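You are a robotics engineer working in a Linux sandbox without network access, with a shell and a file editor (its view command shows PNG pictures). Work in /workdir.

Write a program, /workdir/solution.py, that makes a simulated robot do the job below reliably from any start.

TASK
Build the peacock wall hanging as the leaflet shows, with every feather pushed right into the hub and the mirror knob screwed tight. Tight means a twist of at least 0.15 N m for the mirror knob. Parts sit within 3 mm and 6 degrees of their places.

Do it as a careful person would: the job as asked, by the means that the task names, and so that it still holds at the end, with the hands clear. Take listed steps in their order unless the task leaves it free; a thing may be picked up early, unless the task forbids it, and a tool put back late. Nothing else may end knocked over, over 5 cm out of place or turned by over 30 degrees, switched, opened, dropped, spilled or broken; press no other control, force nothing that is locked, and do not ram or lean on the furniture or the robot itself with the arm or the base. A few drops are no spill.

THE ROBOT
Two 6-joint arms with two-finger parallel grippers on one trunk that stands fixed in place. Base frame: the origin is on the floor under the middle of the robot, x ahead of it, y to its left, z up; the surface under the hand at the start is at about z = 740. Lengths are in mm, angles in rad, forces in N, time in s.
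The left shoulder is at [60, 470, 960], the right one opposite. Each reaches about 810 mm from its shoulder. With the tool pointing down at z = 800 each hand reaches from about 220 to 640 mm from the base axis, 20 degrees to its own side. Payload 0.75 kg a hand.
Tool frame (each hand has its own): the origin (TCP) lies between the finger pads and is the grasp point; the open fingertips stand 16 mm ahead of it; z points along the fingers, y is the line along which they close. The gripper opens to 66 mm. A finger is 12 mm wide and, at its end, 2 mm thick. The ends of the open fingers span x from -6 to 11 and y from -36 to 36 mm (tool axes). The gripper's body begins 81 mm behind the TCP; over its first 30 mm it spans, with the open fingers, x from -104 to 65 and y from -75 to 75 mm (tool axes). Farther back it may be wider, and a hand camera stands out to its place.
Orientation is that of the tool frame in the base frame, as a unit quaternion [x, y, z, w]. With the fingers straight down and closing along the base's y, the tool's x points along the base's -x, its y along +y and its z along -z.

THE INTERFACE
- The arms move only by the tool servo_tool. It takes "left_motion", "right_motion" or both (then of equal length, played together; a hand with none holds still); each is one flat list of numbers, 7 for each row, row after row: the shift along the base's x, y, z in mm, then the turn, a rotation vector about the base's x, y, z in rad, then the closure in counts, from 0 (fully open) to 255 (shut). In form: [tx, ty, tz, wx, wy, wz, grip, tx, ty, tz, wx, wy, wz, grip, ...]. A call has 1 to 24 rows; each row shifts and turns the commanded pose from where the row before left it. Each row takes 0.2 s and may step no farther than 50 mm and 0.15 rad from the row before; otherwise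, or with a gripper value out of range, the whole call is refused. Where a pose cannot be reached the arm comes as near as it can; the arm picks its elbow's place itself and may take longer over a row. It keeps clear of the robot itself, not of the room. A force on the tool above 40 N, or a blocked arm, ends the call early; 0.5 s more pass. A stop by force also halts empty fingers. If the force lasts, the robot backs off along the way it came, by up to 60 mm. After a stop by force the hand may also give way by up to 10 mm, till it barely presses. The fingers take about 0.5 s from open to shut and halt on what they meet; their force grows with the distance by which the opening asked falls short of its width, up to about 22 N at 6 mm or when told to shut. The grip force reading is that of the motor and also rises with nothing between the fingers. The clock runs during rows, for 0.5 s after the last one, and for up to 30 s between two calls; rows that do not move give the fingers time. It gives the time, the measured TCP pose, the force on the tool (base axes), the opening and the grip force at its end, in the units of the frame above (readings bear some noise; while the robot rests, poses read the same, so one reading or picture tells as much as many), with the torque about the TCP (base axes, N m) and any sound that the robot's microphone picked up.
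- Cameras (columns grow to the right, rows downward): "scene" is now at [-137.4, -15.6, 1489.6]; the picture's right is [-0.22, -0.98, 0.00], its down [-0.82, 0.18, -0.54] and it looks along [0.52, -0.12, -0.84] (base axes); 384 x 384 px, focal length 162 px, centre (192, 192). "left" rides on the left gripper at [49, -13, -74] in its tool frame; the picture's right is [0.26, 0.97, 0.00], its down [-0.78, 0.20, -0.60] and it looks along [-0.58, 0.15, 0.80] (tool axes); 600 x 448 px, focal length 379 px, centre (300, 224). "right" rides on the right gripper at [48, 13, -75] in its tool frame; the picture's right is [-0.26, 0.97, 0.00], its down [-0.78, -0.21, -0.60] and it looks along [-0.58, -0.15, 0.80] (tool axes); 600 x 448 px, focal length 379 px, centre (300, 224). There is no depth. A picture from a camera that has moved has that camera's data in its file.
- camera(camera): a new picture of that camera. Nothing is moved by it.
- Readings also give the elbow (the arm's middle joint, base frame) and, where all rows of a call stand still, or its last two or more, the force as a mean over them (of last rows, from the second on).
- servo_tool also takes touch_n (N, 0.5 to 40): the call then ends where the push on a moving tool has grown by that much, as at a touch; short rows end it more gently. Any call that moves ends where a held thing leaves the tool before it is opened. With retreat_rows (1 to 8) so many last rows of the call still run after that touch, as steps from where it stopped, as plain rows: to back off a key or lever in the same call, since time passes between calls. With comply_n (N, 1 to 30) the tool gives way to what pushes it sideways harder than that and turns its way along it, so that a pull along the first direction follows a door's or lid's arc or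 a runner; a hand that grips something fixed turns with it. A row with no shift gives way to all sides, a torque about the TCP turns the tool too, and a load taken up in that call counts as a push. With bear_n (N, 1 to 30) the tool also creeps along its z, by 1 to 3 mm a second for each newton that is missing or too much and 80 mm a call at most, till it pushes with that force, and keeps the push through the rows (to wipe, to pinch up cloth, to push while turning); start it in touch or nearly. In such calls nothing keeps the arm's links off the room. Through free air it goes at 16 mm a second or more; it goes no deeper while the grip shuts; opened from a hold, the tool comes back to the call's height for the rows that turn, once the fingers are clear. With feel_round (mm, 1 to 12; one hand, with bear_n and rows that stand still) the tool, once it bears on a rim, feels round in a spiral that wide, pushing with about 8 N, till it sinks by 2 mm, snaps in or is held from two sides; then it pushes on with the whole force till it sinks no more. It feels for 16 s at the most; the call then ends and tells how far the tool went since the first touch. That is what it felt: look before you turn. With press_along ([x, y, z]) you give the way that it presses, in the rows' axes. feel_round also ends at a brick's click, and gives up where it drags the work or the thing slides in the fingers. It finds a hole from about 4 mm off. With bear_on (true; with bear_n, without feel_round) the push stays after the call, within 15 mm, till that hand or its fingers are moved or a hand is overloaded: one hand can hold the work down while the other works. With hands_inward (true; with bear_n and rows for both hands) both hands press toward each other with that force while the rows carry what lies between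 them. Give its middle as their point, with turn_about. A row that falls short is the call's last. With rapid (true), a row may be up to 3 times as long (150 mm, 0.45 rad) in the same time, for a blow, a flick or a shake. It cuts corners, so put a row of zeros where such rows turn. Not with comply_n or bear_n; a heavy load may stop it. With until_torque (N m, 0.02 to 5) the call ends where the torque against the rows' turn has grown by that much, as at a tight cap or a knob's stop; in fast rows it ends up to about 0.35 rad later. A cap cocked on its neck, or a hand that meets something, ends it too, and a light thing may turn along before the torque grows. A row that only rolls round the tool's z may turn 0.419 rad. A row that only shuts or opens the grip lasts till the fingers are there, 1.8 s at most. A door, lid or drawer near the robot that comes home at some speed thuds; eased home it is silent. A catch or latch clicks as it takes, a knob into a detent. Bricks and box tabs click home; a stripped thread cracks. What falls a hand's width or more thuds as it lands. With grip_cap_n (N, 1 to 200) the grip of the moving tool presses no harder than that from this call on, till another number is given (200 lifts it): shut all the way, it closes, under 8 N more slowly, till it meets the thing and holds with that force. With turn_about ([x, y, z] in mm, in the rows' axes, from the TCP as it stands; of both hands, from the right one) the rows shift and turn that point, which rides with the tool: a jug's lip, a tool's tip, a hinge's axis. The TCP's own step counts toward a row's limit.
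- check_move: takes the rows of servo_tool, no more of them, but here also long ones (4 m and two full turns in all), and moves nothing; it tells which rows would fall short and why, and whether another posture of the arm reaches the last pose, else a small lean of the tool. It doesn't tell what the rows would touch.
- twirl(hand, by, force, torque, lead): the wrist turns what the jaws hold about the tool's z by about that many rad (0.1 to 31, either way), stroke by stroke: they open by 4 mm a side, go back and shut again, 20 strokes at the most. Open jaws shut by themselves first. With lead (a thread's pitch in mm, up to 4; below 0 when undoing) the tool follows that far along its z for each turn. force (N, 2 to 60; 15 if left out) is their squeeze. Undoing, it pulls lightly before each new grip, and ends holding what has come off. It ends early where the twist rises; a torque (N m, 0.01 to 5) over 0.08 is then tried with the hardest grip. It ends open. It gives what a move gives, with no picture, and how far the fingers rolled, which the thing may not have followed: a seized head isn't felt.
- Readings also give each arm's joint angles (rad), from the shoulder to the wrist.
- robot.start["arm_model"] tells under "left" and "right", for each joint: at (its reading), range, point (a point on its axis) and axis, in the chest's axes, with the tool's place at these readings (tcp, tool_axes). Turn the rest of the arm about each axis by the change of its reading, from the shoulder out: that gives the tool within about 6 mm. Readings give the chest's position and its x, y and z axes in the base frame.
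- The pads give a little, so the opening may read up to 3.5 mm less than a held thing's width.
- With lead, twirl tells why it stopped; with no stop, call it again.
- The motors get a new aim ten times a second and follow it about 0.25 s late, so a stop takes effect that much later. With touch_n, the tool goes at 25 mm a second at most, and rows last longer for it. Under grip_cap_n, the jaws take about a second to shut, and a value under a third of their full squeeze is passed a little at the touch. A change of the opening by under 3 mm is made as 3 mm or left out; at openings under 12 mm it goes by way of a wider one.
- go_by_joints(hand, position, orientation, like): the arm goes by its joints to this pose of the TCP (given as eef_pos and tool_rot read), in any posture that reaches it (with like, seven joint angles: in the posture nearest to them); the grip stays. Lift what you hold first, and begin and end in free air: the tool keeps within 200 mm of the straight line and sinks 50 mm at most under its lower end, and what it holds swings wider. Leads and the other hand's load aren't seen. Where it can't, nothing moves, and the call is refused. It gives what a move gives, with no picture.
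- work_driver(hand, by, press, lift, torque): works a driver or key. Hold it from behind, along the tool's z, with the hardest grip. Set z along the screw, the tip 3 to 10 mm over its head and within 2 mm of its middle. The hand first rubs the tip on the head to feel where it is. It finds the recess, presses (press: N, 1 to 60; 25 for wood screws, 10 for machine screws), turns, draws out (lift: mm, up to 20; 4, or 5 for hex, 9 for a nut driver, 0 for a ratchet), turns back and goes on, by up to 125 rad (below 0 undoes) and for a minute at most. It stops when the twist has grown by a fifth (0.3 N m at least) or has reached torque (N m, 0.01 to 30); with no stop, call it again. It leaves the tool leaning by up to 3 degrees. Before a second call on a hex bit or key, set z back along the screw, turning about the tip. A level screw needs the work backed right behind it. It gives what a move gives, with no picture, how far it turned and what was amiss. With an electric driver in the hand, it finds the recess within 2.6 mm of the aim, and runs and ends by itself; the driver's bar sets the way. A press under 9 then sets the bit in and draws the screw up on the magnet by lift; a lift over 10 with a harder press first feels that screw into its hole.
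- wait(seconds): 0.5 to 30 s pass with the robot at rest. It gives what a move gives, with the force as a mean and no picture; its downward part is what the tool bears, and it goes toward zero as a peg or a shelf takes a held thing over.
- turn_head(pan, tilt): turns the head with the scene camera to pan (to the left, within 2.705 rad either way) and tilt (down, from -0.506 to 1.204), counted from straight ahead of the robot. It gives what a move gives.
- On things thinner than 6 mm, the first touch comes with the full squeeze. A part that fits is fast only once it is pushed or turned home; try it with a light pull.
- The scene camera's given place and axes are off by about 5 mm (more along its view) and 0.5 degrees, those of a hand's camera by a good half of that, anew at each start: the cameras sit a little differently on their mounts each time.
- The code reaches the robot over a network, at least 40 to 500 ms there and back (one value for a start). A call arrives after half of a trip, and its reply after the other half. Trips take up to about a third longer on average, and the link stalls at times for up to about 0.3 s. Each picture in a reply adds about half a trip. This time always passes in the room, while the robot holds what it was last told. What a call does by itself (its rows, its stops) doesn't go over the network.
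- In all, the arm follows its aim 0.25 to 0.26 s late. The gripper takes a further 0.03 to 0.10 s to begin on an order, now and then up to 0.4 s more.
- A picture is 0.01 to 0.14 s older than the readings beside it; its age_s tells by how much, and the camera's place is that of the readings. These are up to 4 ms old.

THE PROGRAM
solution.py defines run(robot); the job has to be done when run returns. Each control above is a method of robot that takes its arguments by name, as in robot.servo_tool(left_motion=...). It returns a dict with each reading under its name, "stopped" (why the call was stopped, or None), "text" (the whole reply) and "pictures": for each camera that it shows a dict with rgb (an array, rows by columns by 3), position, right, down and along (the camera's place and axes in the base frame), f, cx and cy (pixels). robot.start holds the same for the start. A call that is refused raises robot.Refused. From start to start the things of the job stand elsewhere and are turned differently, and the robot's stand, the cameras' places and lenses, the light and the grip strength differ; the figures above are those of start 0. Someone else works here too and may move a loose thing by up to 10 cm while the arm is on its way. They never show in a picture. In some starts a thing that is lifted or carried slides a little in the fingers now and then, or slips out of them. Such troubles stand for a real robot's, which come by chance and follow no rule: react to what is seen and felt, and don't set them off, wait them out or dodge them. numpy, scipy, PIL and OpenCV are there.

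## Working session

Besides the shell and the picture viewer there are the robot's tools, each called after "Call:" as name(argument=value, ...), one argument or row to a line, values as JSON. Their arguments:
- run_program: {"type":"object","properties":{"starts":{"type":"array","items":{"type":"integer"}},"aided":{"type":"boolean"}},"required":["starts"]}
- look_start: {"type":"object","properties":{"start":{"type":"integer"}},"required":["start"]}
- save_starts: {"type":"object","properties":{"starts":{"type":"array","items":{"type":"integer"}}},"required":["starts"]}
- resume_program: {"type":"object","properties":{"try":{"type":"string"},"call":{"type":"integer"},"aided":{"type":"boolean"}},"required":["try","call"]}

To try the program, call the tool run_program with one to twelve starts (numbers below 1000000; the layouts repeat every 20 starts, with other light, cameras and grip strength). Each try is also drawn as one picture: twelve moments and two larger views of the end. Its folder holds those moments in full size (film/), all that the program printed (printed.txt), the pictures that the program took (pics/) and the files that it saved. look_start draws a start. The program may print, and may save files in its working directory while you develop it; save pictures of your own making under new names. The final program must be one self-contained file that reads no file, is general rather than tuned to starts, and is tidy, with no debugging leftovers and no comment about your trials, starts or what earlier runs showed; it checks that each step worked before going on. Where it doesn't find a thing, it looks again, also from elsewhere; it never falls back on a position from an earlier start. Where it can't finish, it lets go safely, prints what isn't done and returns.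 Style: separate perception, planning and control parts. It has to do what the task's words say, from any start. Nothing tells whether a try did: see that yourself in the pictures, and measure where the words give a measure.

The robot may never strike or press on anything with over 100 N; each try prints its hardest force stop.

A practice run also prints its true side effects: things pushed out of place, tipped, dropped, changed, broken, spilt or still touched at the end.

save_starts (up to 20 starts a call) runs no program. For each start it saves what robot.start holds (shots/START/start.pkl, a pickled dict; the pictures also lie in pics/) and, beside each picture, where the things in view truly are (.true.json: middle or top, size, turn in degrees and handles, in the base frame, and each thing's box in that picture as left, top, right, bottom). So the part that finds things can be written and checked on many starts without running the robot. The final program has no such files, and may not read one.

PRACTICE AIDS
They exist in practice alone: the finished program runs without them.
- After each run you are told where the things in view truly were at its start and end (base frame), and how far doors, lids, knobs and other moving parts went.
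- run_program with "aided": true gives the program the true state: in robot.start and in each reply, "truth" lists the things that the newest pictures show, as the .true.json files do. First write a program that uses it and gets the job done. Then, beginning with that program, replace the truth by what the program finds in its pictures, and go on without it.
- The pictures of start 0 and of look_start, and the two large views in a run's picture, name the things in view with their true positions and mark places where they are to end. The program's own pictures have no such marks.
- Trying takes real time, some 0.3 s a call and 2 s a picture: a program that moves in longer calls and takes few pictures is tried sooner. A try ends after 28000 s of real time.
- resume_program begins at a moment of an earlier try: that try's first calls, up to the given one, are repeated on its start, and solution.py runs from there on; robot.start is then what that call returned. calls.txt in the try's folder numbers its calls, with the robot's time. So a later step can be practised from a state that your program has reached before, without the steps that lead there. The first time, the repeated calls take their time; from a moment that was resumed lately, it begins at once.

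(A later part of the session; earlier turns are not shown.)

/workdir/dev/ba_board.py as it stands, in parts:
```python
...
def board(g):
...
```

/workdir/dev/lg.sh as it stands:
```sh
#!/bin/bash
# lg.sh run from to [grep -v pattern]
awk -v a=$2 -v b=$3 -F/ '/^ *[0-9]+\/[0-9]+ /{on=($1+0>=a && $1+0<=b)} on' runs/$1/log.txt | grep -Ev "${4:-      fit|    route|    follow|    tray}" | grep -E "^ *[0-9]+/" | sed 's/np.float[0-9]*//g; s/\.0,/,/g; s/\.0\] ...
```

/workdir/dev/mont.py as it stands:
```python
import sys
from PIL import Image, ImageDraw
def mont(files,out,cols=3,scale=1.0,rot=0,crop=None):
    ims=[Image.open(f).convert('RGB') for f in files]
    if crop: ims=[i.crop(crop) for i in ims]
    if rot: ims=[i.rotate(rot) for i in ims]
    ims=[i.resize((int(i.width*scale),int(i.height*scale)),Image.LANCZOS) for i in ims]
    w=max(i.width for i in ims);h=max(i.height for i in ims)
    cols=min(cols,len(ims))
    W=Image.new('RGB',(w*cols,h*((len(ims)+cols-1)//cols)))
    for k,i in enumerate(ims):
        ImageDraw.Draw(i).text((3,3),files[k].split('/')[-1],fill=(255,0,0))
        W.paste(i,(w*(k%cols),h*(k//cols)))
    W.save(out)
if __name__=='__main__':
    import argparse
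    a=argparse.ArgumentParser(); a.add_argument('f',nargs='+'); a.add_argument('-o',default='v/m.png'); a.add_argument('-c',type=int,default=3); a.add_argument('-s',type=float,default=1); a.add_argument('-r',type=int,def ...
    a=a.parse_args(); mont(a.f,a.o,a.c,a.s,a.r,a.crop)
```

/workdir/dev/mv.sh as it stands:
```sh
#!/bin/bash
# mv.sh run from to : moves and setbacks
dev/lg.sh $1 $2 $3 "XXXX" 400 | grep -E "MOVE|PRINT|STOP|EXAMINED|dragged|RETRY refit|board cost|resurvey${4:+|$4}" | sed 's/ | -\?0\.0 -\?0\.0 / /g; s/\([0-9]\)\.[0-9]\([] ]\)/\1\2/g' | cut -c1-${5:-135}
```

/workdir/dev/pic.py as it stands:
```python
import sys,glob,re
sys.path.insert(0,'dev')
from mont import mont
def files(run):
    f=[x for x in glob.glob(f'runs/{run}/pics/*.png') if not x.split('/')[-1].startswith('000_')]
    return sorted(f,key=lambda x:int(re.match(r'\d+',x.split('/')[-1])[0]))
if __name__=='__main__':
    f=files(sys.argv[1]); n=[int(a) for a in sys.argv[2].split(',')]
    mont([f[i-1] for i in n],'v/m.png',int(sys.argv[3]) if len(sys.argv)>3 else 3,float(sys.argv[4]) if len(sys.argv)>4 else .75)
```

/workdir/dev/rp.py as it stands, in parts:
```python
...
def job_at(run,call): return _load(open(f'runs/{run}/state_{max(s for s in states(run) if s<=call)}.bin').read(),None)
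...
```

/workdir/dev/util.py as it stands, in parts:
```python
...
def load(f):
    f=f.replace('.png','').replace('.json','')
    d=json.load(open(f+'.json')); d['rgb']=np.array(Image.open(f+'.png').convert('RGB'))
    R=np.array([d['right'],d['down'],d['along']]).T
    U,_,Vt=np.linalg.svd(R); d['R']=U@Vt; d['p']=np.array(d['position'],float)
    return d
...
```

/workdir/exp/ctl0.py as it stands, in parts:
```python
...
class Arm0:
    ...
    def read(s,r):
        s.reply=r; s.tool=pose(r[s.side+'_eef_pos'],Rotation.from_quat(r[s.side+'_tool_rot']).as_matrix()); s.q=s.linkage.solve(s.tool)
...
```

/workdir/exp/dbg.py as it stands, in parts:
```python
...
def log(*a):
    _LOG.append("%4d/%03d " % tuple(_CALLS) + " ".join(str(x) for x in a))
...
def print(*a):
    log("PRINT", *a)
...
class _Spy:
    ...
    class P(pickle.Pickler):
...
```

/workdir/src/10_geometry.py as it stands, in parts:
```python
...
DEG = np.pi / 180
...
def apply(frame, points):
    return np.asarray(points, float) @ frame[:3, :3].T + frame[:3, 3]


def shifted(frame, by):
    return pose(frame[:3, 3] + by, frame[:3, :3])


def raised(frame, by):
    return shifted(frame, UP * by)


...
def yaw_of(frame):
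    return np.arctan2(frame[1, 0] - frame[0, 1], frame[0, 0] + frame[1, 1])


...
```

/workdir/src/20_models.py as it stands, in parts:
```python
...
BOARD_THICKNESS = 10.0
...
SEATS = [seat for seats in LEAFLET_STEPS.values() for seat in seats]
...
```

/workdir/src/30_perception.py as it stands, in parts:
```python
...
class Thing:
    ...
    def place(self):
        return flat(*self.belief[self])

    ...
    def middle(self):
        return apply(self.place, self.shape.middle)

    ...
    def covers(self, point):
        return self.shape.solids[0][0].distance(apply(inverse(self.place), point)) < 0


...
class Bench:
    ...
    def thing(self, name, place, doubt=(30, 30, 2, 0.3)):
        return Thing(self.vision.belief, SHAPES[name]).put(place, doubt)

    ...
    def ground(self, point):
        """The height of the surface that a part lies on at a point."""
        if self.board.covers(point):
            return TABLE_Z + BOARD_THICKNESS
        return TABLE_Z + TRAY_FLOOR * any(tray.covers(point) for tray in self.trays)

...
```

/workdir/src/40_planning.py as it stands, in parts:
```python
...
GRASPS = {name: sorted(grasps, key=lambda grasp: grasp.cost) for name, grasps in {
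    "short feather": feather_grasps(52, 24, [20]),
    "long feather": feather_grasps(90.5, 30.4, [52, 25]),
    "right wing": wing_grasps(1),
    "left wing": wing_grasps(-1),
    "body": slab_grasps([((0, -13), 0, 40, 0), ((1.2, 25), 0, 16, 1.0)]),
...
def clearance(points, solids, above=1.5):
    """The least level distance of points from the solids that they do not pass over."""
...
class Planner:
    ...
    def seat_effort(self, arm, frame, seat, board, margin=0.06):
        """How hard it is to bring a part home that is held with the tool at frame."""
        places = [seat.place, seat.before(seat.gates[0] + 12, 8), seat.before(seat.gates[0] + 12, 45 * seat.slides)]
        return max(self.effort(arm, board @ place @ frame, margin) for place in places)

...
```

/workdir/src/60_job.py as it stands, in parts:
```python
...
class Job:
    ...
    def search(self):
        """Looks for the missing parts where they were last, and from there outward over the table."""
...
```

View /workdir/v/m.png

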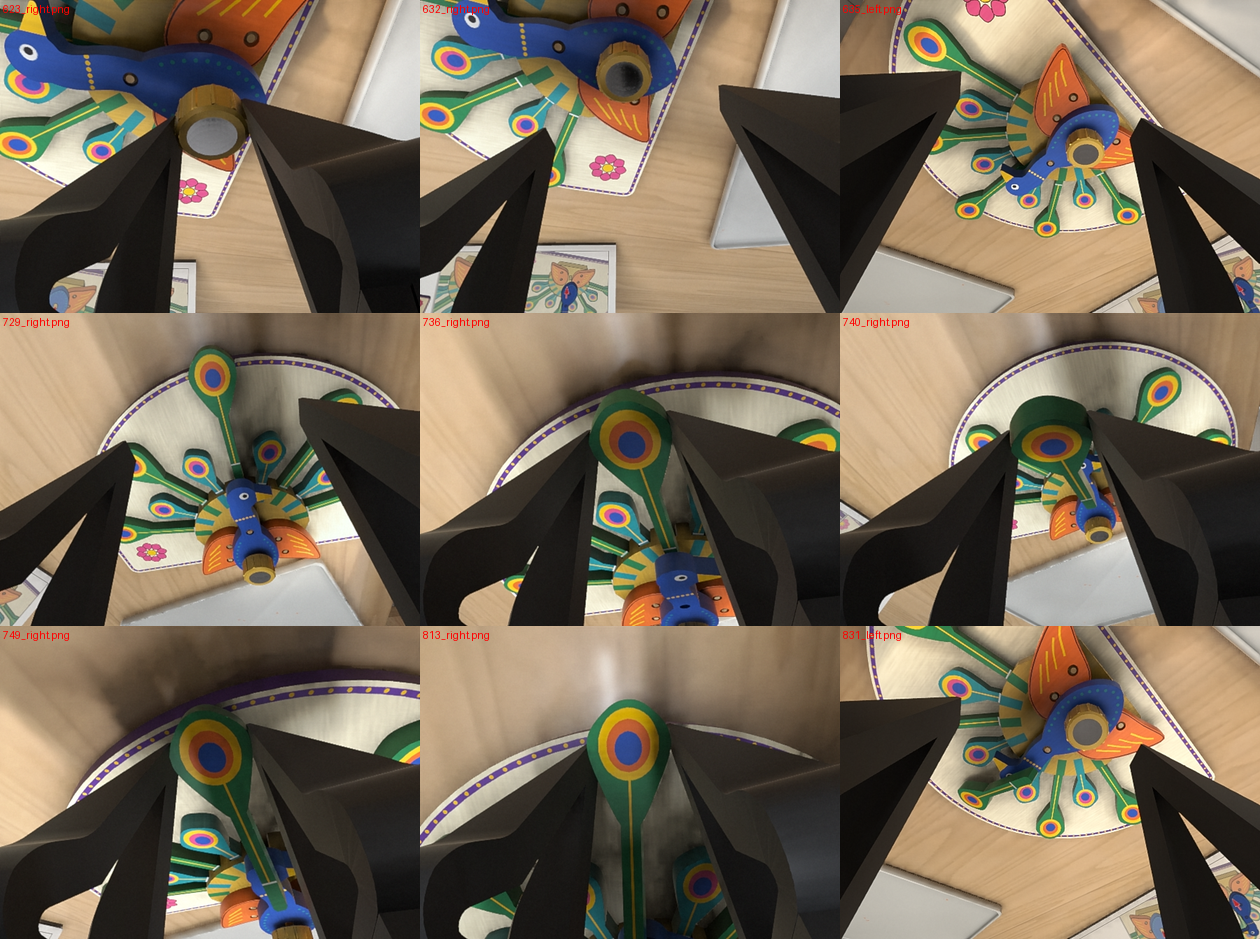

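```bash
cd /workdir && dev/lg.sh 036_start21 515 572 'roll|route|carry|follow|check| fit |tray' 150 | head -70; grep -n "" runs/036_start21/calls.txt | sed -n '562,574p' | cut -c1-250; sed -n '/^TABLE_Z/,/^class Prism/p' src/20_models.py
```

```text
 515/159 review 0 shortF [0.2 -0.1 -0.0 | -0.0 0.0 1.1] error 0.9
 515/159 review 1 shortF [-0.4 -0.4 -0.0 | 0.0 0.0 1.6] error 0.8
 515/159 review 2 shortF [-0.0 -0.5 -0.0 | 0.0 0.0 2.2] error 1.1
 515/159 review 3 shortF [-0.0 -0.5 -0.0 | 0.0 0.0 0.8] error 0.5
 515/159 review 4 longF [-0.1 0.1 -0.0 | 0.0 0.0 1.1] error 1.2
 515/159 review 5 longF [0.8 -0.3 -0.0 | 0.0 0.0 1.4] error 1.6
 515/159 review 6 longF [-0.4 -0.0 -0.0 | 0.0 0.0 0.8] error 0.7
 515/159 review 7 longF [-0.0 0.2 -0.0 | 0.0 0.0 -0.2] error 0.5
 515/159 review 8 longF [-0.2 -0.2 -0.0 | -0.0 0.0 -0.6] error 0.7
 515/159 review 9 right wing [-0.3 -0.1 -0.7 | 0.1 -0.1 0.2] error 0.3
 515/159 review 10 left wing [0.5 0.2 0.4 | -0.2 -0.5 0.1] error 0.5
 515/159 MOVE right body [483.1 -419.3 745.3 | 0.0 0.0 -77.7] w40 lean(-0 -10) cost 0.4 seat 11 
 518/160 observe [('body', [496, -418, 755], -78)]
 522/161 down [0.7 -1.2 -0.6 | -0.2 0.1 0.2] 58
 523/161 grip 38.9 40
 525/162 in hand 138 169 [0.5 -1.2 -0.0 | -0.3 0.4 -1] 38.9
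 528/163 in hand 133 169 [0.0 0.0 -0.1 | -0.1 0.1 0] 38.9
 528/163 sight [3.3 -2.6 31.6 | 0.1 1.0 0.1] board moved [-0.0 0.0 0.0 | 0.0 0.0 0]
 530/164 in hand 137 170 [0.0 0.0 -0.0 | 0.0 -0.1 -0] 38.9
 530/164 sight [1.8 -2.9 23.5 | 0.1 0.8 -0] board moved [0.2 -0.1 0.0 | 0.0 0.0 -0.1]
 532/165 in hand 128 169 [-0.0 -0.0 -0.2 | -0.1 -0.5 0] 38.9
 532/165 sight [1.7 -2.3 18.8 | 0.1 0.8 -0] board moved [0.1 -0.1 -0.0 | 0.0 0.0 -0.1]
 533/165 feel 1.3 [-1.7 -1.5 18.9 | -0.4 0.5 -0.1]
 534/165 feel 1.6 [-1.6 -1.2 18.6 | -0.6 0.7 -0.3]
 535/165 feel 2.0 [-1.3 -1.8 18.6 | -0.7 0.8 -0.2]
 536/165 feel 2.3 [-1.7 -2.0 18.8 | -0.3 1.0 -0]
 537/165 feel 2.7 [-0.4 -0.7 18.3 | -0.4 0.5 0.1]
 538/165 feel 3.0 [-2.4 -1.8 19.1 | -0.6 0.9 -0.3]
 539/165 feel 3.4 [0.2 0.3 15.8 | -0.5 0.6 -0.1]
 540/166 in hand 130 168 [-0.1 -0.0 -0.3 | 0.4 -0.7 0] 38.9
 540/166 sight [-0.1 0.2 16.1 | 0.2 0.3 -0.2] board moved [-0.3 -0.2 -0.0 | 0.0 0.0 0.1]
 542/167 in hand 129 168 [0.0 -0.0 -0.0 | 0.2 0.0 0.1] 38.9
 542/167 sight [-0.3 -0.7 15.2 | -0.0 0.1 -0.2] board moved [0.0 -0.0 -0.0 | 0.0 0.0 -0.1]
 544/168 in hand 117 162 [-0.0 0.0 0.0 | -0.2 -0.1 -0.1] 38.9
 544/168 sight [-0.1 -0.0 3.7 | 0.0 0.5 -0.3] board moved [-0.4 0.2 -0.0 | 0.0 0.0 0]
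 546/169 in hand 126 162 [-0.0 -0.0 0.1 | 0.1 0.2 0] 38.9
 546/169 sight [-0.3 -0.2 0.6 | -0.2 0.5 -0.2] board moved [0.0 0.2 0.0 | 0.0 0.0 -0.1]
 551/170 review 11 body [-0.3 -0.3 1.0 | -0.5 0.3 -0.2] error 0.9
 554/171 review 0 shortF [0.3 -0.1 -0.0 | -0.0 0.0 1.2] error 1.0
 554/171 review 1 shortF [-0.3 -0.4 -0.0 | 0.0 0.0 1.6] error 0.8
 554/171 review 2 shortF [0.1 0.5 0.0 | 0.0 0.0 1] error 1.1
 554/171 review 3 shortF [-0.1 -0.6 -0.0 | -0.0 0.0 0.7] error 0.4
 554/171 review 4 longF [-0.0 0.2 -0.0 | 0.0 0.0 1.2] error 1.3
 554/171 review 5 longF [0.4 -0.2 -0.0 | 0.0 0.0 1.2] error 1.3
 554/171 review 6 longF [-0.2 0.1 -0.0 | 0.0 0.0 0.7] error 0.8
 554/171 review 7 longF [0.2 0.0 -0.0 | 0.0 0.0 -0.1] error 0.7
 554/171 review 8 longF [-0.2 -0.2 -0.0 | -0.0 0.0 -0.5] error 0.8
 554/171 review 11 body [0.0 -0.2 0.1 | -0.3 0.1 -0.1] error 0.1
 554/171 MOVE right knob [396.9 -439.3 743.7 | -0.0 -0.0 -179.4] w27 lean(-9 -5) cost 0.4 seat 12 
 557/172 observe [('knob', [397, -438, 759], -179)]
 561/173 down [-1.1 -0.8 -0.8 | 0.0 0.5 -0.2] 45
 562/173 grip 25.1 27
 564/174 in hand 48 68 [0.0 -0.3 0.3 | -0.3 -2.3 0] 25.1
 568/175 in hand 47 69 [0.4 0.2 -0.6 | 0.1 0.3 -0] 25.1
 568/175 sight [4.6 -0.3 21.6 | 0.2 -0.5 -0.2] board moved [-0.1 -0.2 -0.0 | 0.0 0.0 -0.1]
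 570/176 in hand 52 69 [-0.5 0.0 -0.1 | 0.1 -2.0 -0] 25.9
 570/176 sight [-0.2 0.0 6.5 | -0.7 1.4 -0.1] board moved [-0.5 -1.3 1.9 | 0.0 0.0 0.1]
 572/177 in hand 53 67 [-0.3 -0.1 0.1 | 0.4 -1.8 -0] 25.4
 572/177 sight [-0.1 -0.0 6.3 | -0.5 1.6 -0.1] board moved [0.0 -1.2 -1.8 | 0.0 0.0 0]
562:562 1013.8 s servo_tool
563:563 1015.4 s servo_tool
564:564 1015.5 s camera
565:565 1021.3 s servo_tool
566:566 1027.0 s servo_tool
567:567 1028.1 s servo_tool
568:568 1028.3 s camera
569:569 1030.0 s servo_tool
570:570 1030.2 s camera
571:571 1032.2 s servo_tool
572:572 1032.4 s camera
573:573 1033.7 s servo_tool
574:574 1035.8 s servo_tool
TABLE_Z = 740.0
STAND_FRONT = 178.0
STAND_HALF_WIDTH = 700.0
STAND_TOP = 825.0
TRAY_HALF = np.array([155.0, 125.0])
TRAY_FLOOR = 5.0
TRAY_HEIGHT = 12.0
LEAFLET_HALF_WIDTH = 210.0
LEAFLET_HEIGHT = 300.0
LEAFLET_LEAN = 0.3
BOARD_THICKNESS = 10.0
PART_THICKNESS = 10.0
HUB_RADIUS = 51.7
HUB_HEIGHT = 14.6
SLOT_END = 32.0
KNOB_RADIUS = 13.5
KNOB_HEIGHT = 14.0
STUD = np.array([0.0, -12.0])
STUD_TOP = 43.0
DOWEL = np.array([0.0, 22.0])
DOWEL_TOP = 33.0
WING_PEGS = np.array([[22.0, -6.0], [26.0, -26.0]])
PEG_TOP = 23.6
BARE_SPOTS = [(x * side, y) for x, y in ((45, 124), (114, 66), (130, -42)) for side in (1, -1)]

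LONG_FEATHER = dict(
    half=[(0, 2.9), (3.1, 3.5), (61.2, 3.5), (70.3, 8.1), (82.2, 13.1), (87.1, 14.6), (91.3, 15.2),
          (95.1, 14.2), (100, 10.8), (104.5, 5.8), (106, 2.2)],
    colour="green", quill=75,
    eye=[("yellow", 90.1, 12.9, 10.8), ("orange", 89.7, 9.2, 7.7), ("blue", 88.6, 6.0, 4.9)])
SHORT_FEATHER = dict(
    half=[(0, 2.6), (2.8, 3.4), (29, 3.4), (37.6, 7.4), (45.1, 10.5), (49.2, 11.7), (52.7, 12),
          (55.7, 11), (59.1, 8.3), (62.6, 4.3), (64, 1.4)],
    colour="teal", quill=39,
    eye=[("yellow", 51.1, 10.5, 8.7), ("pink", 50.7, 7.5, 6.3), ("blue", 49.6, 4.7, 3.8)])
FEATHER_MARK = 20.55
WING_OUTLINE = [
    (5.5, -5.4), (5.6, -12.7), (7, -19.1), (10, -25.9), (13.8, -30.8), (18.4, -33.8), (24.4, -35.9),
    (33.3, -38.1), (39.1, -39.8), (48.1, -43.5), (53.4, -45), (56.4, -44.6), (57.5, -41.9),
    (56.5, -35.8), (54.2, -27.5), (49.7, -15.7), (45.2, -6.7), (39.5, 1.5), (33.7, 6.6), (28, 9.4),
    (21.2, 11), (15.5, 10.4), (10.8, 7.2), (7, 1.9)]
WING_STROKES = [
    [(30.3, -1.1), (36.9, -7.7), (43.1, -13.9)], [(32.5, -10.2), (40.4, -16.6), (45.7, -21.9)],
    [(34.4, -19.2), (43.3, -24.8), (48, -29.8)], [(36.5, -28.3), (46.3, -33.2), (50.8, -38)]]
BODY_OUTLINE = [
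    (-0.2, -42), (4.3, -40.7), (10.1, -36.1), (15.6, -29.3), (18.4, -22.6), (20.1, -14.1), (19.5, -5.3),
    (17, 3.3), (13.7, 10.8), (9.4, 18.2), (9.2, 28.1), (7.9, 35.6), (4.8, 46.9), (5.3, 49.9),
    (9.3, 54.5), (21.5, 56.8), (22.2, 58.8), (10.6, 63), (7.6, 68.2), (2, 71), (-4.2, 70.3),
    (-9.3, 66.1), (-11, 60.6), (-10, 55.5), (-10.9, 45.3), (-9.2, 38), (-6.8, 28.8), (-6.8, 21.5),
    (-12.5, 12.8), (-16.5, 4.4), (-19.4, -5), (-20, -13.6), (-18.6, -21.8), (-15.1, -29.9),
    (-10, -36.3), (-4.7, -40.5)]
BODY_DOTS = [(2.3, -37.7), (6.3, -34.9), (9.7, -31.4), (12.5, -27.4), (14.5, -22.9), (15.8, -18.2),
             (16.4, -13.4), (16.3, -8.5), (15.4, -3.6), (14, 1), (12.2, 5.6), (10.1, 10)]


def ellipse(centre, a, b=None, start=0, end=360, count=24):
    angles = np.linspace(start, end, count, endpoint=end - start < 360) * DEG
    return np.c_[a * np.cos(angles), (b or a) * np.sin(angles)] + centre


def rectangle(a, b):
    return np.array([(a, -b), (a, b), (-a, b), (-a, -b)], float)


def slot_angle(slot):
    return (10 + 20 * slot) * DEG


class Prism:
```

```bash
cd /workdir && python3 dev/pic.py 036_start21 167,169,170,174,175,176 3 0.7
```

```text
(no output)
```

View /workdir/v/m.png

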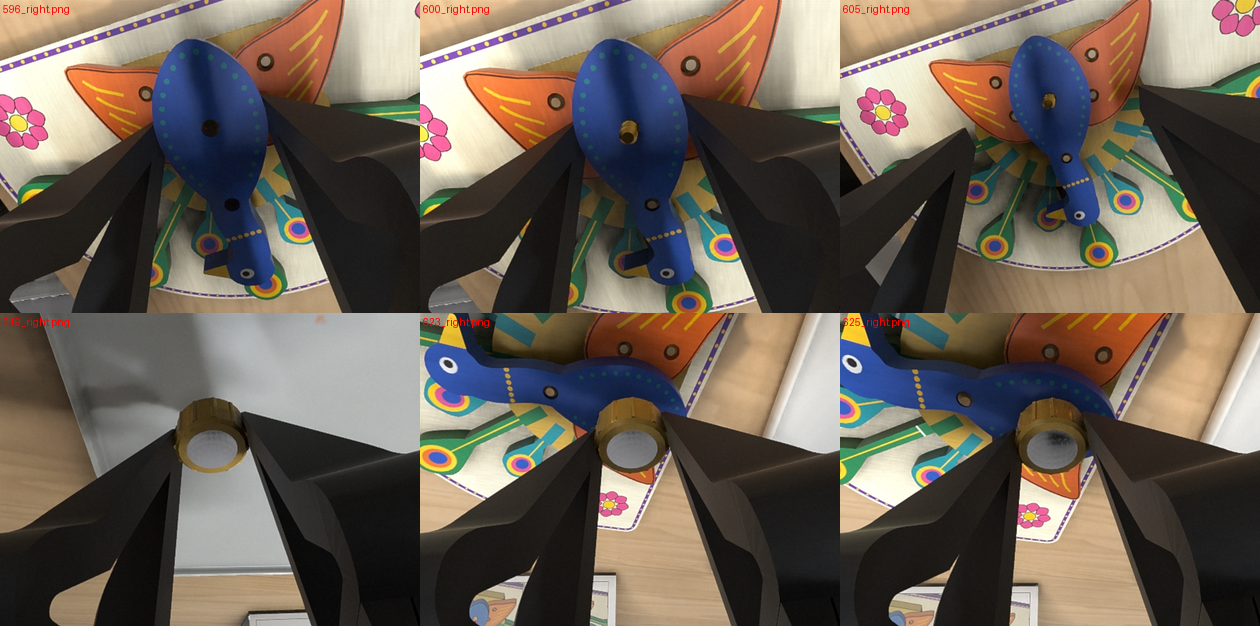

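```bash
cd /workdir && for r in runs/03[0-6]_start*; do python3 - $r <<'EOF'
import re,sys,numpy as np
try: L=open(sys.argv[1]+'/log.txt').read().split('\n')
except Exception: sys.exit()
idx=[i for i,l in enumerate(L) if 'MOVE' in l and 'seat 12' in l]
def nums(s): return list(map(float,re.findall(r'-?\d+\.?\d*',s)))
for i in idx:
    j=next((k for k in range(i+1,len(L)) if 'MOVE' in L[k] or 'holding' in L[k]),len(L))
    S=[nums(l.split('sight')[1]) for l in L[i:j] if ' sight' in l]
    def rev(ls):
        d={}
        for l in ls:
            m=re.search(r'review (\d+) \w+ \[(\S+)',l)
            if m and int(m[1])<9: d.setdefault(int(m[1]),float(m[2]))
        return d
    a=rev(L[:i][::-1]); b=rev(L[i:j]); ch=[b[k]-a[k] for k in b if k in a]
    print(sys.argv[1][5:],' '.join('(%.1f %.1f %.1f)'%tuple(s[:3]) for s in S),'| slid max %.1f'%max(ch or [0]))
EOF
done; python3 - <<'EOF'
import pickle,numpy as np
T,S=pickle.load(open('/workdir/runs/036_start21/truth.pkl','rb'))
for n in (175,176,177,178):
    print(n,[ (t['name'],t.get('centre') or t.get('top'),{k:v for k,v in t.items() if k in('tilt','tipped','yaw')}) for t in T.get(n,[]) if 'board' in t['name'] or 'knob' in t['name'] or 'body' in t['name']], S[n].keys())
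EOF
```

```text
030_start12 (1.0 -2.3 23.5) | slid max 0.0
030_start12  | slid max 0.0
030_start12 (3.7 -3.9 23.2) (0.3 -0.0 13.3) (0.2 0.5 6.2) | slid max 0.0
030_start3 (-0.6 1.2 24.0) (0.0 0.7 13.5) (-0.0 0.2 6.2) | slid max 0.0
033_start0 (1.4 0.5 23.7) (1.4 0.6 15.0) (-0.1 -0.3 5.9) | slid max 0.0
033_start11 (-0.6 -1.7 22.9) (-0.5 -0.4 15.8) (0.2 0.2 6.4) | slid max 0.0
033_start15  | slid max 0.0
033_start15  | slid max 0.0
033_start15 (0.8 -1.3 23.4) (-0.3 0.0 12.3) (0.2 -0.2 6.3) | slid max 0.0
033_start17 (0.8 0.8 23.9) (1.2 0.0 14.6) (0.2 0.1 6.6) | slid max 0.0
033_start2 (-0.7 0.3 22.8) (-1.2 -0.3 13.1) (2.2 4.0 7.8) (-0.3 -0.1 5.4) | slid max 0.0
033_start4 (-0.7 -1.0 22.6) (0.1 -0.7 14.4) (0.2 -0.0 6.4) | slid max 0.0
033_start5 (-1.3 1.5 22.3) (0.2 -1.0 13.5) (-0.1 0.1 5.9) | slid max 0.0
033_start7 (2.1 -0.6 22.1) (0.6 0.1 13.7) (0.4 0.3 6.2) | slid max 0.0
033_start8 (1.4 -0.2 21.8) (0.6 -0.7 14.3) (-0.8 -0.5 6.5) | slid max 0.0
034_start19 (-0.5 0.5 22.0) (-1.5 -0.5 12.7) (-0.6 -0.3 6.0) | slid max 0.0
035_start19 (-0.5 -1.6 22.9) (0.6 -0.7 18.4) (-0.2 0.3 6.0) | slid max 0.0
036_start21 (4.6 -0.3 21.6) (-0.2 0.0 6.5) (-0.1 -0.0 6.3) | slid max 0.0
036_start23 (-1.4 0.6 23.2) (-0.0 -0.5 14.5) (-0.5 -0.0 6.4) | slid max 0.0
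036_start26  | slid max 0.0
036_start26 (-0.8 0.2 23.2) (0.4 -0.1 12.5) (-0.4 0.1 6.0) | slid max 0.0
036_start29 (-0.6 1.4 20.6) (-0.7 -0.4 14.6) (0.0 0.5 4.9) | slid max 0.0
036_start30 (1.2 -0.0 23.0) (2.4 1.2 12.1) (2.3 0.7 8.4) (-0.3 -0.1 6.6) | slid max 0.0
036_start32 (1.5 -2.3 23.6) (-0.3 -0.3 14.3) (-0.0 0.2 6.4) | slid max 0.0
036_start33 (2.3 -0.7 21.8) (1.3 -1.1 12.9) (-0.3 0.1 6.5) | slid max 0.0
036_start34 (-0.2 -1.2 23.5) (0.7 -0.7 13.7) (0.0 0.2 6.4) | slid max 0.0
036_start38 (1.8 -1.8 22.7) (0.8 -0.3 13.9) (-0.2 0.2 6.7) | slid max 0.0
036_start39  | slid max 0.0
036_start39 (0.7 -1.5 21.9) (0.6 -0.9 14.6) (1.8 1.6 8.3) (-2.9 0.3 9.1) (-0.1 -0.5 13.8) (-0.3 0.4 6.4) | slid max 0.0
175 [('peacock board', [355.0, 4.0, 766.0], {'yaw': -179.0, 'tilt': 0}), ('peacock body', [354.0, 34.0, 780.0], {'yaw': -180.0, 'tilt': 0}), ('mirror knob', [350.0, 61.0, 813.0], {'yaw': -78.0, 'tilt': 2})] dict_keys(['call', 'side', 'joints', 'opening', 'camera', 'mount', 'offsets', 'board', 'filled', 'load', 'held', 'loose', 'trays', 'leaflet'])
176 [('peacock board', [355.0, 2.0, 766.0], {'yaw': -180.0, 'tilt': 0}), ('peacock body', [353.0, 32.0, 779.0], {'yaw': 180.0, 'tilt': 5}), ('mirror knob', [354.0, 59.0, 798.0], {'yaw': -77.0, 'tilt': 0})] dict_keys(['call', 'side', 'joints', 'opening', 'camera', 'mount', 'offsets', 'board', 'filled', 'load', 'held', 'loose', 'trays', 'leaflet'])
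177 [('peacock board', [355.0, 2.0, 766.0], {'yaw': -180.0, 'tilt': 0}), ('peacock body', [353.0, 32.0, 780.0], {'yaw': 180.0, 'tilt': 0}), ('mirror knob', [354.0, 59.0, 798.0], {'yaw': -77.0, 'tilt': 0})] dict_keys(['call', 'side', 'joints', 'opening', 'camera', 'mount', 'offsets', 'board', 'filled', 'load', 'held', 'loose', 'trays', 'leaflet'])
178 [('peacock board', [355.0, 2.0, 766.0], {'yaw': -180.0, 'tilt': 0}), ('peacock body', [353.0, 32.0, 780.0], {'yaw': 180.0, 'tilt': 0}), ('mirror knob', [354.0, 59.0, 798.0], {'yaw': -77.0, 'tilt': 0})] dict_keys(['call', 'side', 'joints', 'opening', 'camera', 'mount', 'offsets', 'board', 'filled', 'load', 'held', 'loose', 'trays', 'leaflet'])
```

```bash
cd /workdir && cat > /tmp/m2.py <<'EOF'
exec(open('dev/rp.py').read())
def log(*a): pass
job=job_at(sys.argv[1],int(sys.argv[2])); P=job.planner; B=bench=job.bench; board=B.board
print(board.place[:3,3].round(), round(yaw_of(board.place)/DEG), 'front',B.front,[(p.shape.name,p.middle.round()) for p in B.loose if B.ground(p.middle)<742])
solids = [solid for thing in (*bench.trays, *bench.fixtures, *bench.loose) for solid in thing.solids(thing.place) if thing not in bench.loose or not board.covers(thing.middle)]
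rim = apply(raised(board.place, -BOARD_THICKNESS), board.shape.rim)
def ok(seat,b,m):
    r=''
    for arm in P.arms:
        r+=arm.side[0] if any(g.final and max(P.seat_effort(arm,f,seat,b,m) for f in (g.frame,g.squared))<np.inf for g in GRASPS[seat.shape.name]) else ''
    return r
seats=eval(sys.argv[3])
ys=np.arange(200,-161,-20)
print('      '+' '.join('%5d'%(y+board.place[1,3]) for y in ys))
for x in np.arange(100,-81,-20):
    row=[]
    for y in ys:
        s=np.array([x,y,0.]); b=shifted(board.place,s)
        if clearance(rim+s,solids)<=16: row.append('    #'); continue
        t=''.join({'':'.','l':'l','r':'r','lr':'b'}[ok(SEATS[k],b,0.06)] for k in seats)
        row.append('%5s'%t)
    print('%4d%s'%(x+board.place[0,3],'!' if rim[:,0].min()+x<B.front-50 else ' '),' '.join(row))
EOF
python3 /tmp/m2.py 036_start36 221 '[0,3,4,7,8]'; python3 /tmp/m2.py 036_start29 850 '[0,3,4,7,8]'
```

```text
[385.  44. 751.] 165 front 275.0 [('long feather', array([702., 465., 750.]))]
        244   224   204   184   164   144   124   104    84    64    44    24     4   -15   -35   -55   -75   -95  -115
 485      #     #     #     #     # lll.. l.l.. l.l.. b.l.. b.l.. b.b..     #     #     #     #     #     #     #     #
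 465      #     #     #     #     # llll. l.l.. l.l.. b.l.. b.b.. b.b..     #     #     #     #     #     #     #     #
 445      #     #     #     # lllll l.lll l.lll b.l.. b.l.. b.lr. b.br.     #     #     #     #     #     #     #     #
 425      #     #     #     # l.lll l.lll l.lll b.lll b.lr. b.br. b.br.     #     #     #     #     #     #     #     #
 405      #     #     #     # l.lll l.lll l.lll b.lbl b.lbl b.br. b.br.     #     #     #     #     #     #     #     #
 385      #     #     #     # l.lll l.lll l.lbl b.lbl b.bbl b.brl b.br.     #     #     #     #     #     #     #     #
 365!     #     #     # l.lll l.lll l.lbl l.lbl b.lbl b.lbl b.bbl brbrl     #     #     #     #     #     #     #     #
 345!     #     #     # l..ll l..bl l..bl l..bl b..bl b..bl bb.bl bb.bl     #     #     #     #     #     #     #     #
 325!     #     #     #     #     #     #     #     #     #     #     #     #     #     #     #     #     #     #     #
 305!     #     #     #     #     #     #     #     #     #     #     #     #     #     #     #     #     #     #     #
[300.  84. 750.] -173 front 199.1118117250484 [('long feather', array([316., 181., 750.]))]
        284   264   244   224   204   184   164   144   124   104    84    64    44    24     4   -15   -35   -55   -75
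 400      #     #     #     #     #     #     #     #     #     #     #     #     #     #     #     #     #     #     #
 380      #     #     #     #     #     #     #     #     #     # blb.. blb.. blb.. blb.. brb..     #     #     #     #
 360      #     #     #     #     #     #     #     #     #     #     # blbll blbrl bbbrl bbbr.     #     #     #     #
 340      #     #     #     #     #     #     #     #     #     #     #     #     #     #     #     #     #     #     #
 320      #     #     #     #     #     #     #     #     #     #     #     #     #     #     #     #     #     #     #
 300!     #     #     #     #     #     #     #     #     #     #     #     #     #     #     #     #     #     #     #
 280!     #     #     #     #     #     #     #     #     #     #     #     #     #     #     #     #     #     #     #
 260!     #     #     #     #     #     #     #     #     #     #     #     #     #     #     #     #     #     #     #
 240!     #     #     #     #     #     #     #     #     #     #     #     #     #     #     #     #     #     #     #
 220!     #     #     #     #     #     #     #     #     #     #     #     #     #     #     #     #     #     #     #
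```

```bash
cd /workdir && sed -n '/^class Thing/,/^class Vision/p;/^class Bench/,$p' src/30_perception.py
```

```text
class Thing:
    """Something that lies flat; the belief holds its x, y, z and yaw."""
    tumbled = False

    def __init__(self, belief, shape):
        self.belief, self.shape = belief, shape

    def put(self, place, doubt):
        self.belief.reset(self, [*place[:3, 3], yaw_of(place)], doubt)
        return self

    def turn_to(self, yaw):
        self.belief.mean[self.belief.slots[self][3]] = yaw

    def stirred(self, shift=3.0, turn=0.04):
        self.belief.loosen(self, (shift, shift, 0.05, turn))

    @property
    def place(self):
        return flat(*self.belief[self])

    @property
    def middle(self):
        return apply(self.place, self.shape.middle)

    def solids(self, place):
        return [(prism, place @ at) for prism, at in self.shape.solids]

    def covers(self, point):
        return self.shape.solids[0][0].distance(apply(inverse(self.place), point)) < 0


class Tumbled:
    """A part that lies tilted, on its edge or face down."""
    tumbled = True

    def __init__(self, shape, place):
        self.shape, self.place, self.middle = shape, place, apply(place, shape.centre)
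        corners = apply(place, shape.corners)
        self.hull = Prism(cv2.convexHull(np.float32(corners[:, :2]))[:, 0], corners[:, 2].min(), corners[:, 2].max())

    def stirred(self):
        """Its pose is measured anew once it has been touched."""

    def solids(self, _place):
        return [(self.hull, np.eye(4))]


class Vision:
class Bench:
    """What is known of the things on the table."""

    def __init__(self, vision):
        self.vision, self.loose, self.filled, self.last_seen = vision, [], (), {}
        self.board = self.leaflet = self.front = self.tint_of_wood = None
        self.trays, self.fixtures = [], []

    def thing(self, name, place, doubt=(30, 30, 2, 0.3)):
        return Thing(self.vision.belief, SHAPES[name]).put(place, doubt)

    def survey(self, picture):
        """Finds the board, the trays, the leaflet and the table's edge in a picture of the scene camera."""
        view = TableMap.overview(picture)
        score, x, y, yaw = view.search(SHAPES["board"], 1, 5 * DEG)[0]
        self.tint_of_wood = TableMap.tint_round(view, (x, y))
        table = TableMap(view, self.tint_of_wood)
        trays = [table.find_box(*TRAY_HALF, (side * (table.y - y) > 150) & (table.x < 650)) for side in (1, -1)]
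        leaflet = table.find_box(0, LEAFLET_HALF_WIDTH, (table.x > x + 60) & (table.x < 850) & (np.abs(table.y) < 300))
        log("survey", score, x, y, yaw / DEG, [(s, desc(t)) for s, t in trays + [leaflet]], table.front())  # DBG
        if min(score, leaflet[0], *(tray[0] for tray in trays)) < 0.5:
            return False
        self.board = self.thing("board", flat(x, y, TABLE_Z + BOARD_THICKNESS, yaw) @ pose(-SHAPES["board"].middle))
        self.trays = [self.thing("tray", place) for _, place in trays]
        self.leaflet = self.thing("leaflet", leaflet[1])
        self.fixtures = [self.leaflet, self.thing("stand", np.eye(4))]
        self.front = min(table.front() + 40, *(apply(tray.place, tray.shape.rim)[:, 0].min() for tray in self.trays))
        return True

    def resurvey(self, picture):
        """Notes where a tray is now, if a picture of the scene camera shows that it has been moved."""
        table = TableMap(TableMap.overview(picture), self.tint_of_wood)
        for tray in self.trays:
            x, y, _ = tray.middle
            score, place = table.find_box(*TRAY_HALF, np.hypot(table.x - x, table.y - y) < 150, 90)
            log("resurvey", round(score, 2), desc(place), desc(tray.place))  # DBG
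            if score > 0.5 and norm(step_between(tray.place, place) * (1, 1, 0, 0, 0, 200)) > 30:
                tray.put(place, (30, 30, 2, 0.3))

    def solids(self, without=()):
        """Every known solid with its pose."""
        things = [self.board, *self.trays, *self.fixtures, *self.loose]
        return [solid for thing in things if thing and thing not in without for solid in thing.solids(thing.place)]

    def ground(self, point):
        """The height of the surface that a part lies on at a point."""
        if self.board.covers(point):
            return TABLE_Z + BOARD_THICKNESS
        return TABLE_Z + TRAY_FLOOR * any(tray.covers(point) for tray in self.trays)

    def mark(self, seat, filled):
        self.filled = tuple(other for other in SEATS if (filled if other is seat else other in self.filled))
        self.board.shape = board_with(self.filled)

    def parts(self, shape):
        return [part for part in self.loose if part.shape is shape]

    def in_view(self, picture, thing):
        """How many of a thing's edge samples a picture should show."""
        return len(visible_edges(picture, thing.shape, inverse(self.vision.camera(picture)) @ thing.place))

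    def observe(self, picture, centre, half_size):
        """Brings the loose parts in a square round a point up to date, and the trays."""
        vision = self.vision
        for tray in self.trays:
            self.refine_tray(picture, tray)
        wanted = list({seat.shape: None for seat in SEATS if seat not in self.filled})
        fits = vision.find(picture, wanted, (*centre[:2], TABLE_Z + TRAY_FLOOR + PART_THICKNESS), half_size)
        camera, seen = vision.camera(picture), []
        taken = [(seat.shape, inverse(camera) @ self.board.place @ seat.place) for seat in self.filled]
        taken += [(part.shape, inverse(camera) @ part.place) for part in self.loose if part.tumbled]
        for fit in sorted(fits, key=lambda fit: -fit.score - fit.share):
            place = camera @ fit.frame
            log("      fit", fit.shape.name, round(fit.score, 2), fit.matched, fit.expected, desc(place))  # DBG
            if (fit.score + fit.share > 1.1 and fit.convinces()
                    and not any(fixture.covers(apply(place, fit.shape.middle)) for fixture in self.fixtures)
                    and not any(same_spot(picture, fit.shape, fit.frame, *other) for other in taken)):
                taken.append((fit.shape, fit.frame))
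                seen.append(self.record(picture, fit, place))
        for part in self.loose:
            if (part not in seen and not part.tumbled and np.abs(part.middle - centre)[:2].max() < half_size
                    and self.in_view(picture, part) > 0.5 * len(part.shape.edges) and not vision.follow(picture, part)
                    and vision.fit_lying(picture, part.shape, part.place, 4).share < 0.35):
                self.forget(part)
        log("    observe", [(p.shape.name, p.middle.round().tolist(), round(yaw_of(p.place) / DEG)) for p in seen])  # DBG

    def forget(self, part):
        self.loose = [other for other in self.loose if other is not part]
        self.last_seen[part.shape] = part.middle

    def record(self, picture, fit, place):
        middle = apply(place, fit.shape.middle)
        there = [part for part in self.loose if not part.tumbled and norm((part.middle - middle)[:2]) < 18]
        part = next((part for part in there if part.shape is fit.shape), None) or self.thing(fit.shape.name, place)
        part.put(flat(*place[:2, 3], self.ground(middle), yaw_of(place)), (10, 10, 1.5, 0.2))
        self.vision.learn(picture, part, fit)
        if part.shape.round:
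            part.turn_to(yaw_of(self.board.place))
        self.loose = [other for other in self.loose if other not in there] + [part]
        return part

    def clues(self, picture, shape):
        """What a picture shows beyond the things that are known; seated feathers have some play."""
        grounds = [(thing.shape, thing.place) for thing in (*self.trays, self.board)]
        known = [(thing.shape, thing.place) for thing in (self.board, *self.loose)]
        known += [(seat.shape, self.board.place @ seat.place @ flat(0, 0, 0, turn * DEG))
                  for seat, turn in product(self.filled, (-4, 4)) if seat.slides]
        return Clues(picture, self.vision.camera(picture), shape, grounds, known)

    def traces(self, views, centre, half_size, heights):
        """The spots round a point where views show most of a part's colour, and the area of that in square mm."""
        ticks = np.arange(-half_size, half_size + 1, 3.0)
        grid = np.stack(np.meshgrid(ticks + centre[0], ticks + centre[1], np.add(heights, TABLE_Z)), -1).reshape(-1, 3)
        x, y, _ = apply(inverse(self.leaflet.place), grid).T
        on_table = (grid[:, 0] > max(STAND_FRONT, self.front - 40)) & (np.abs(grid[:, 1]) < STAND_HALF_WIDTH - 60)
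        grid = grid[on_table & ((x < -5) | (np.abs(y) > LEAFLET_HALF_WIDTH + x))]
        amounts = np.mean([view.trace(grid) for view in views], 0)
        best = np.argsort(-amounts)[:40 * len(heights)]
        return grid[best], 9 * amounts[best].sum() / len(heights)

    def make_out(self, views, shape, centre):
        """A part that lies near a point in any way, or None."""
        spots, _ = self.traces(views, centre, 105, (5, 11, 17, 23, 30))
        if not len(spots):
            return None
        place, area = find_tumbled(views, shape, spots, TABLE_Z + (50 if any(map(self.board.covers, spots)) else 17))
        log("  EXAMINED", shape.name, "area %.0f" % area, "tilt %.0f" % (np.arccos(place[2, 2].clip(-1, 1)) / DEG), desc(place), np.ptp(apply(place, shape.rim)[:, 2]).round(), apply(place, shape.corners)[:, 2].min().round())  # DBG
        _FOUND.append((_CALLS[1], len(views), shape.name, centre, place, area))  # DBG
        return Tumbled(shape, place) if area > 100 else None

    def settled(self, part):
        """A tumbled part as one that lies flat, if it does."""
        place, rim, level = part.place, apply(part.place, part.shape.rim), self.ground(part.middle)
        if place[2, 2] < 0.99 or np.abs(rim[:, 2] - level).max() > 4.5 or np.ptp(rim[:, 2]) > 5:
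            return part
        return self.thing(part.shape.name, flat(*place[:2, 3], level, yaw_of(place)), (4, 4, 1.5, 0.1))

    def refine_tray(self, picture, tray):
        """A short piece of the rim may only confirm a tray's place, for other edges look like it."""
        count = self.in_view(picture, tray)
        if count > 25:
            spreads = (5, 12, 20) if count > 110 else (5,)
            fit = max((self.vision.fit_lying(picture, tray.shape, tray.place, spread) for spread in spreads),
                      key=lambda fit: fit.matched)
            if fit.convinces(0.6):
                tray.stirred()
                self.vision.learn(picture, tray, fit, calibrate=False)
            log("    tray", fit.matched, fit.expected, desc(tray.place))  # DBG

    def hide_behind_board(self, picture, without=None):
        frame = inverse(self.vision.camera(picture)) @ self.board.place
        shape = board_with(tuple(seat for seat in self.filled if seat is not without))
        picture.solids = [(prism, frame @ at) for prism, at in shape.solids]
        return frame

    def check(self, picture, seat):
        """The pose of the part at a seat in the board's frame, or None if it does not show well there."""
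        board = self.hide_behind_board(picture, seat)
        doubt = (4, 4, 0.15, 0.002, 0.002, 0.1) if seat.slides else (0.6, 0.6, 4, 0.03, 0.03, 0.03)
        fits = [Fit(picture, seat.shape, board @ seat.before(back), doubt) for back in (0, 5, 10, 15)]
        fit, picture.solids = max(fits, key=lambda fit: fit.matched), []
        log("    check", seat.shape.name, fit.matched, fit.expected, len(seat.shape.edges))  # DBG
        return inverse(board) @ fit.frame if fit.convinces() and fit.matched > 0.3 * len(seat.shape.edges) else None


def same_spot(picture, shape, frame, other_shape, other_frame):
    """Whether two fitted shapes explain the same spot of a picture."""
    a, b = apply(frame, shape.middle), apply(other_frame, other_shape.middle)
    return norm(picture.project(a) - picture.project(b)) * a[2] / picture.f < 22
```

```bash
cd /workdir && dev/mv.sh 036_start39 380 900 'down' | cut -c1-130 | grep -v "RETRY press" | head -75
```

```text
 388/124 MOVE right left wing [514 -337 744 -87] w40 lean(-0 0) cost 0 seat 10 
 394/126 down [0 0 -0 | 0 0 0] 58
 422/133 MOVE right right wing [622 -258 745 -161] w40 lean(0 0) cost 0 seat 9 
 428/135 down [1 1 4 | -0 -0 0] 58
 428/135 PRINT Setback: the fingers did not get round the right wing
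 431/136 resurvey 0.84 [520 320 740 4] [520 320 740 4]
 431/136 resurvey 0.79 [515 -375 740 2] [515 -375 740 2]
 433/137 MOVE right right wing [620 -259 744 -162] w40 lean(0 0) cost 0 seat 9 
 439/139 down [1 1 4 | 0 -0 0] 58
 439/139 PRINT Setback: the fingers did not get round the right wing
 442/140 resurvey 0.84 [520 320 740 2] [520 320 740 4]
 442/140 resurvey 0.79 [515 -375 740 2] [515 -375 740 2]
 448/143 EXAMINED right wing area 1594 tilt 1 [621 -260 744 | 0 -0 -163] 1 744.0
 448/143 MOVE right right wing [621 -260 744 | 0 -0 -163] w42 lean(1 -0) cost 0 [578 -331 745 90] TUMBLED
 452/143 down [1 0 5 | -0 0 -0] 60
 452/143 PRINT Setback: the fingers did not get round the right wing
 455/144 resurvey 0.84 [520 320 740 4] [520 320 740 4]
 455/144 resurvey 0.79 [515 -375 740 2] [515 -375 740 2]
 461/147 EXAMINED right wing area 1543 tilt 0 [622 -260 744 | -0 -0 -162] 0 744.0
 461/147 MOVE right right wing [622 -260 744 | -0 -0 -162] w42 lean(-0 0) cost 1 [578 -331 745 90] TUMBLED
 466/147 down [1 1 4 | 0 -0 -0] 60
 466/147 PRINT Setback: the fingers did not get round the right wing
 469/148 resurvey 0.84 [520 320 740 4] [520 320 740 4]
 469/148 resurvey 0.79 [515 -375 740 2] [515 -375 740 2]
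 475/151 EXAMINED right wing area 1616 tilt 1 [620 -259 745 | 1 0 -161] 1 745.0
 475/151 MOVE right right wing [620 -259 745 | 1 0 -161] w42 lean(0 -0) cost 2 [578 -331 745 90] TUMBLED
 480/151 down [0 2 0 | 0 -0 0] 60
 497/154 EXAMINED right wing area 1376 tilt 162 [618 -369 788 | 29 159 4] 20 757.0
 504/157 EXAMINED right wing area 1477 tilt 179 [601 -464 765 | -122 -130 -1] 1 756.0
 511/160 EXAMINED right wing area 1518 tilt 162 [586 -395 762 | -161 -53 -24] 18 755.0
 511/160 MOVE right right wing [586 -395 762 | -161 -53 -24] w40 lean(-29 40) cost 4 [626 -377 745 180] TUMBLED
 515/160 down [0 0 -1 | 0 0 -0] 58
 516/160 PRINT Setback: the fingers missed the right wing
 523/163 EXAMINED right wing area 1318 tilt 1 [528 -365 745 | -0 0 125] 1 744.0
 530/166 EXAMINED right wing area 1837 tilt 179 [599 -451 768 | 156 85 0] 1 757.0
 537/169 EXAMINED right wing area 1572 tilt 143 [625 -258 761 | 26 -144 26] 38 757.0
 537/169 MOVE right right wing [625 -258 761 | 26 -144 26] w42 lean(-53 34) cost 2 [626 -317 745 180] TUMBLED
 541/169 down [0 -1 -0 | 0 -0 0] 60
 542/169 PRINT Setback: the fingers missed the right wing
 545/170 resurvey 0.84 [520 320 740 4] [520 320 740 4]
 545/170 resurvey 0.64 [405 -305 740 -54] [515 -375 740 2]
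 551/173 EXAMINED right wing area 1199 tilt 0 [529 -365 744 | 0 -0 127] 0 744.0
 558/176 EXAMINED right wing area 1702 tilt 0 [529 -365 745 | -0 -0 127] 0 745.0
 558/176 MOVE right right wing [529 -365 745 | -0 -0 127] w42 lean(0 -0) cost 0 [473 -313 745 0] TUMBLED
 562/176 down [0 0 0 | 0 0 0] 60
 580/179 EXAMINED right wing area 1652 tilt 1 [476 -311 743 | 0 -0 -1] 1 743.0
 580/179 MOVE right right wing [476 -311 745 -1] w40 lean(0 0) cost 0 seat 9 
 586/181 down [0 -1 -0 | 0 0 0] 58
 617/191 MOVE right body [361 -379 745 -142] w40 lean(0 -0) cost 0 seat 11 
 624/193 down [1 1 0 | -0 -0 0] 58
 653/205 MOVE right knob [465 -426 744 -1] w27 lean(0 0) cost 0 seat 12 
 655/206 MOVE right knob [309 -307 744 -2] w27 lean(0 -0) cost 0 seat 12 
 662/208 down [1 0 -0 | 0 -0 0] 45
 685/217 RETRY refit shortF
 685/217 RETRY refit longF
 688/218 RETRY refit longF
 688/218 RETRY refit longF
 688/218 MOVE left shortF [419 4 752 66] w24 lean(-10 -0) cost 0 seat 1 
 694/220 down [2 -3 3 | -0 -0 0] 32
 694/220 PRINT Setback: the fingers did not get round the shortF
 701/223 EXAMINED shortF area 162 tilt 1 [424 1 751 | 0 0 72] 0 752.0
 701/223 MOVE left shortF [424 1 750 72] w24 lean(-10 -0) cost 1 seat 1 
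 707/225 down [-0 0 -1 | -0 0 -0] 32
 717/228 MOVE left longF [407 4 752 88] w30 lean(0 -0) cost 0 seat 6 
 723/230 down [-0 0 -1 | 0 -0 -0] 48
 733/233 MOVE left longF [375 -23 752 170] w30 lean(0 -0) cost 0 seat 8 
 739/235 down [-1 1 -0 | 0 0 -0] 48
 749/238 MOVE left longF [429 -2 750 47] w30 lean(0 -0) cost 0 seat 5 
 751/239 MOVE left longF [430 -4 750 47] w30 lean(-0 -0) cost 1 seat 5 
 753/240 MOVE left longF [430 -4 750 47] w30 lean(-10 -2) cost 1 seat 5 
 759/242 down [-0 1 0 | 0 -0 -0] 48
 782/250 RETRY refit shortF
 784/251 MOVE left shortF [397 0 752 111] w24 lean(-10 -0) cost 2 seat 2 
 791/253 down [0 1 -0 | 0 0 0] 29
```

```bash
cd /workdir && python3 - <<'EOF'
import pickle,numpy as np
T,S=pickle.load(open('/workdir/runs/036_start39/truth.pkl','rb'))
for n in (134,135,139,151,154):
    print(n,[ (t['name'],t.get('centre') or t.get('top'),t.get('yaw')) for t in T.get(n,[]) if 'tray' in t['name'] or 'wing' in t['name']])
EOF
grep " tray " runs/036_start39/log.txt | awk '{print $1,$3,$4,$5,$6,$NF}' | head -40 | column -c 200; python3 dev/pic.py 036_start39 134,135,141,142 2 0.9
```

```text
134 [('peacock wing', [371.0, -50.0, 770.0], -2.0), ('peacock wing', [584.0, -255.0, 750.0], -162.0), ('peacock piece tray', [486.0, -359.0, 746.0], -87.0), ('long feather tray', [483.0, 318.0, 746.0], -87.0)]
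135 [('peacock wing', [371.0, -50.0, 770.0], -2.0), ('peacock wing', [584.0, -255.0, 750.0], -162.0), ('peacock piece tray', [486.0, -359.0, 746.0], -87.0), ('long feather tray', [483.0, 318.0, 746.0], -87.0)]
139 [('peacock wing', [371.0, -50.0, 770.0], -2.0), ('peacock wing', [584.0, -255.0, 750.0], -162.0), ('peacock piece tray', [486.0, -359.0, 746.0], -87.0), ('long feather tray', [483.0, 318.0, 746.0], -87.0)]
151 [('peacock wing', [371.0, -50.0, 770.0], -2.0), ('peacock wing', [584.0, -255.0, 750.0], -162.0), ('peacock piece tray', [486.0, -359.0, 746.0], -87.0), ('long feather tray', [483.0, 318.0, 746.0], -87.0)]
154 [('peacock wing', [372.0, -49.0, 770.0], -2.0), ('peacock wing', [523.0, -333.0, 750.0], 126.0), ('peacock piece tray', [376.0, -292.0, 746.0], -143.0), ('long feather tray', [483.0, 318.0, 746.0], -87.0)]bash: column: command not found
```

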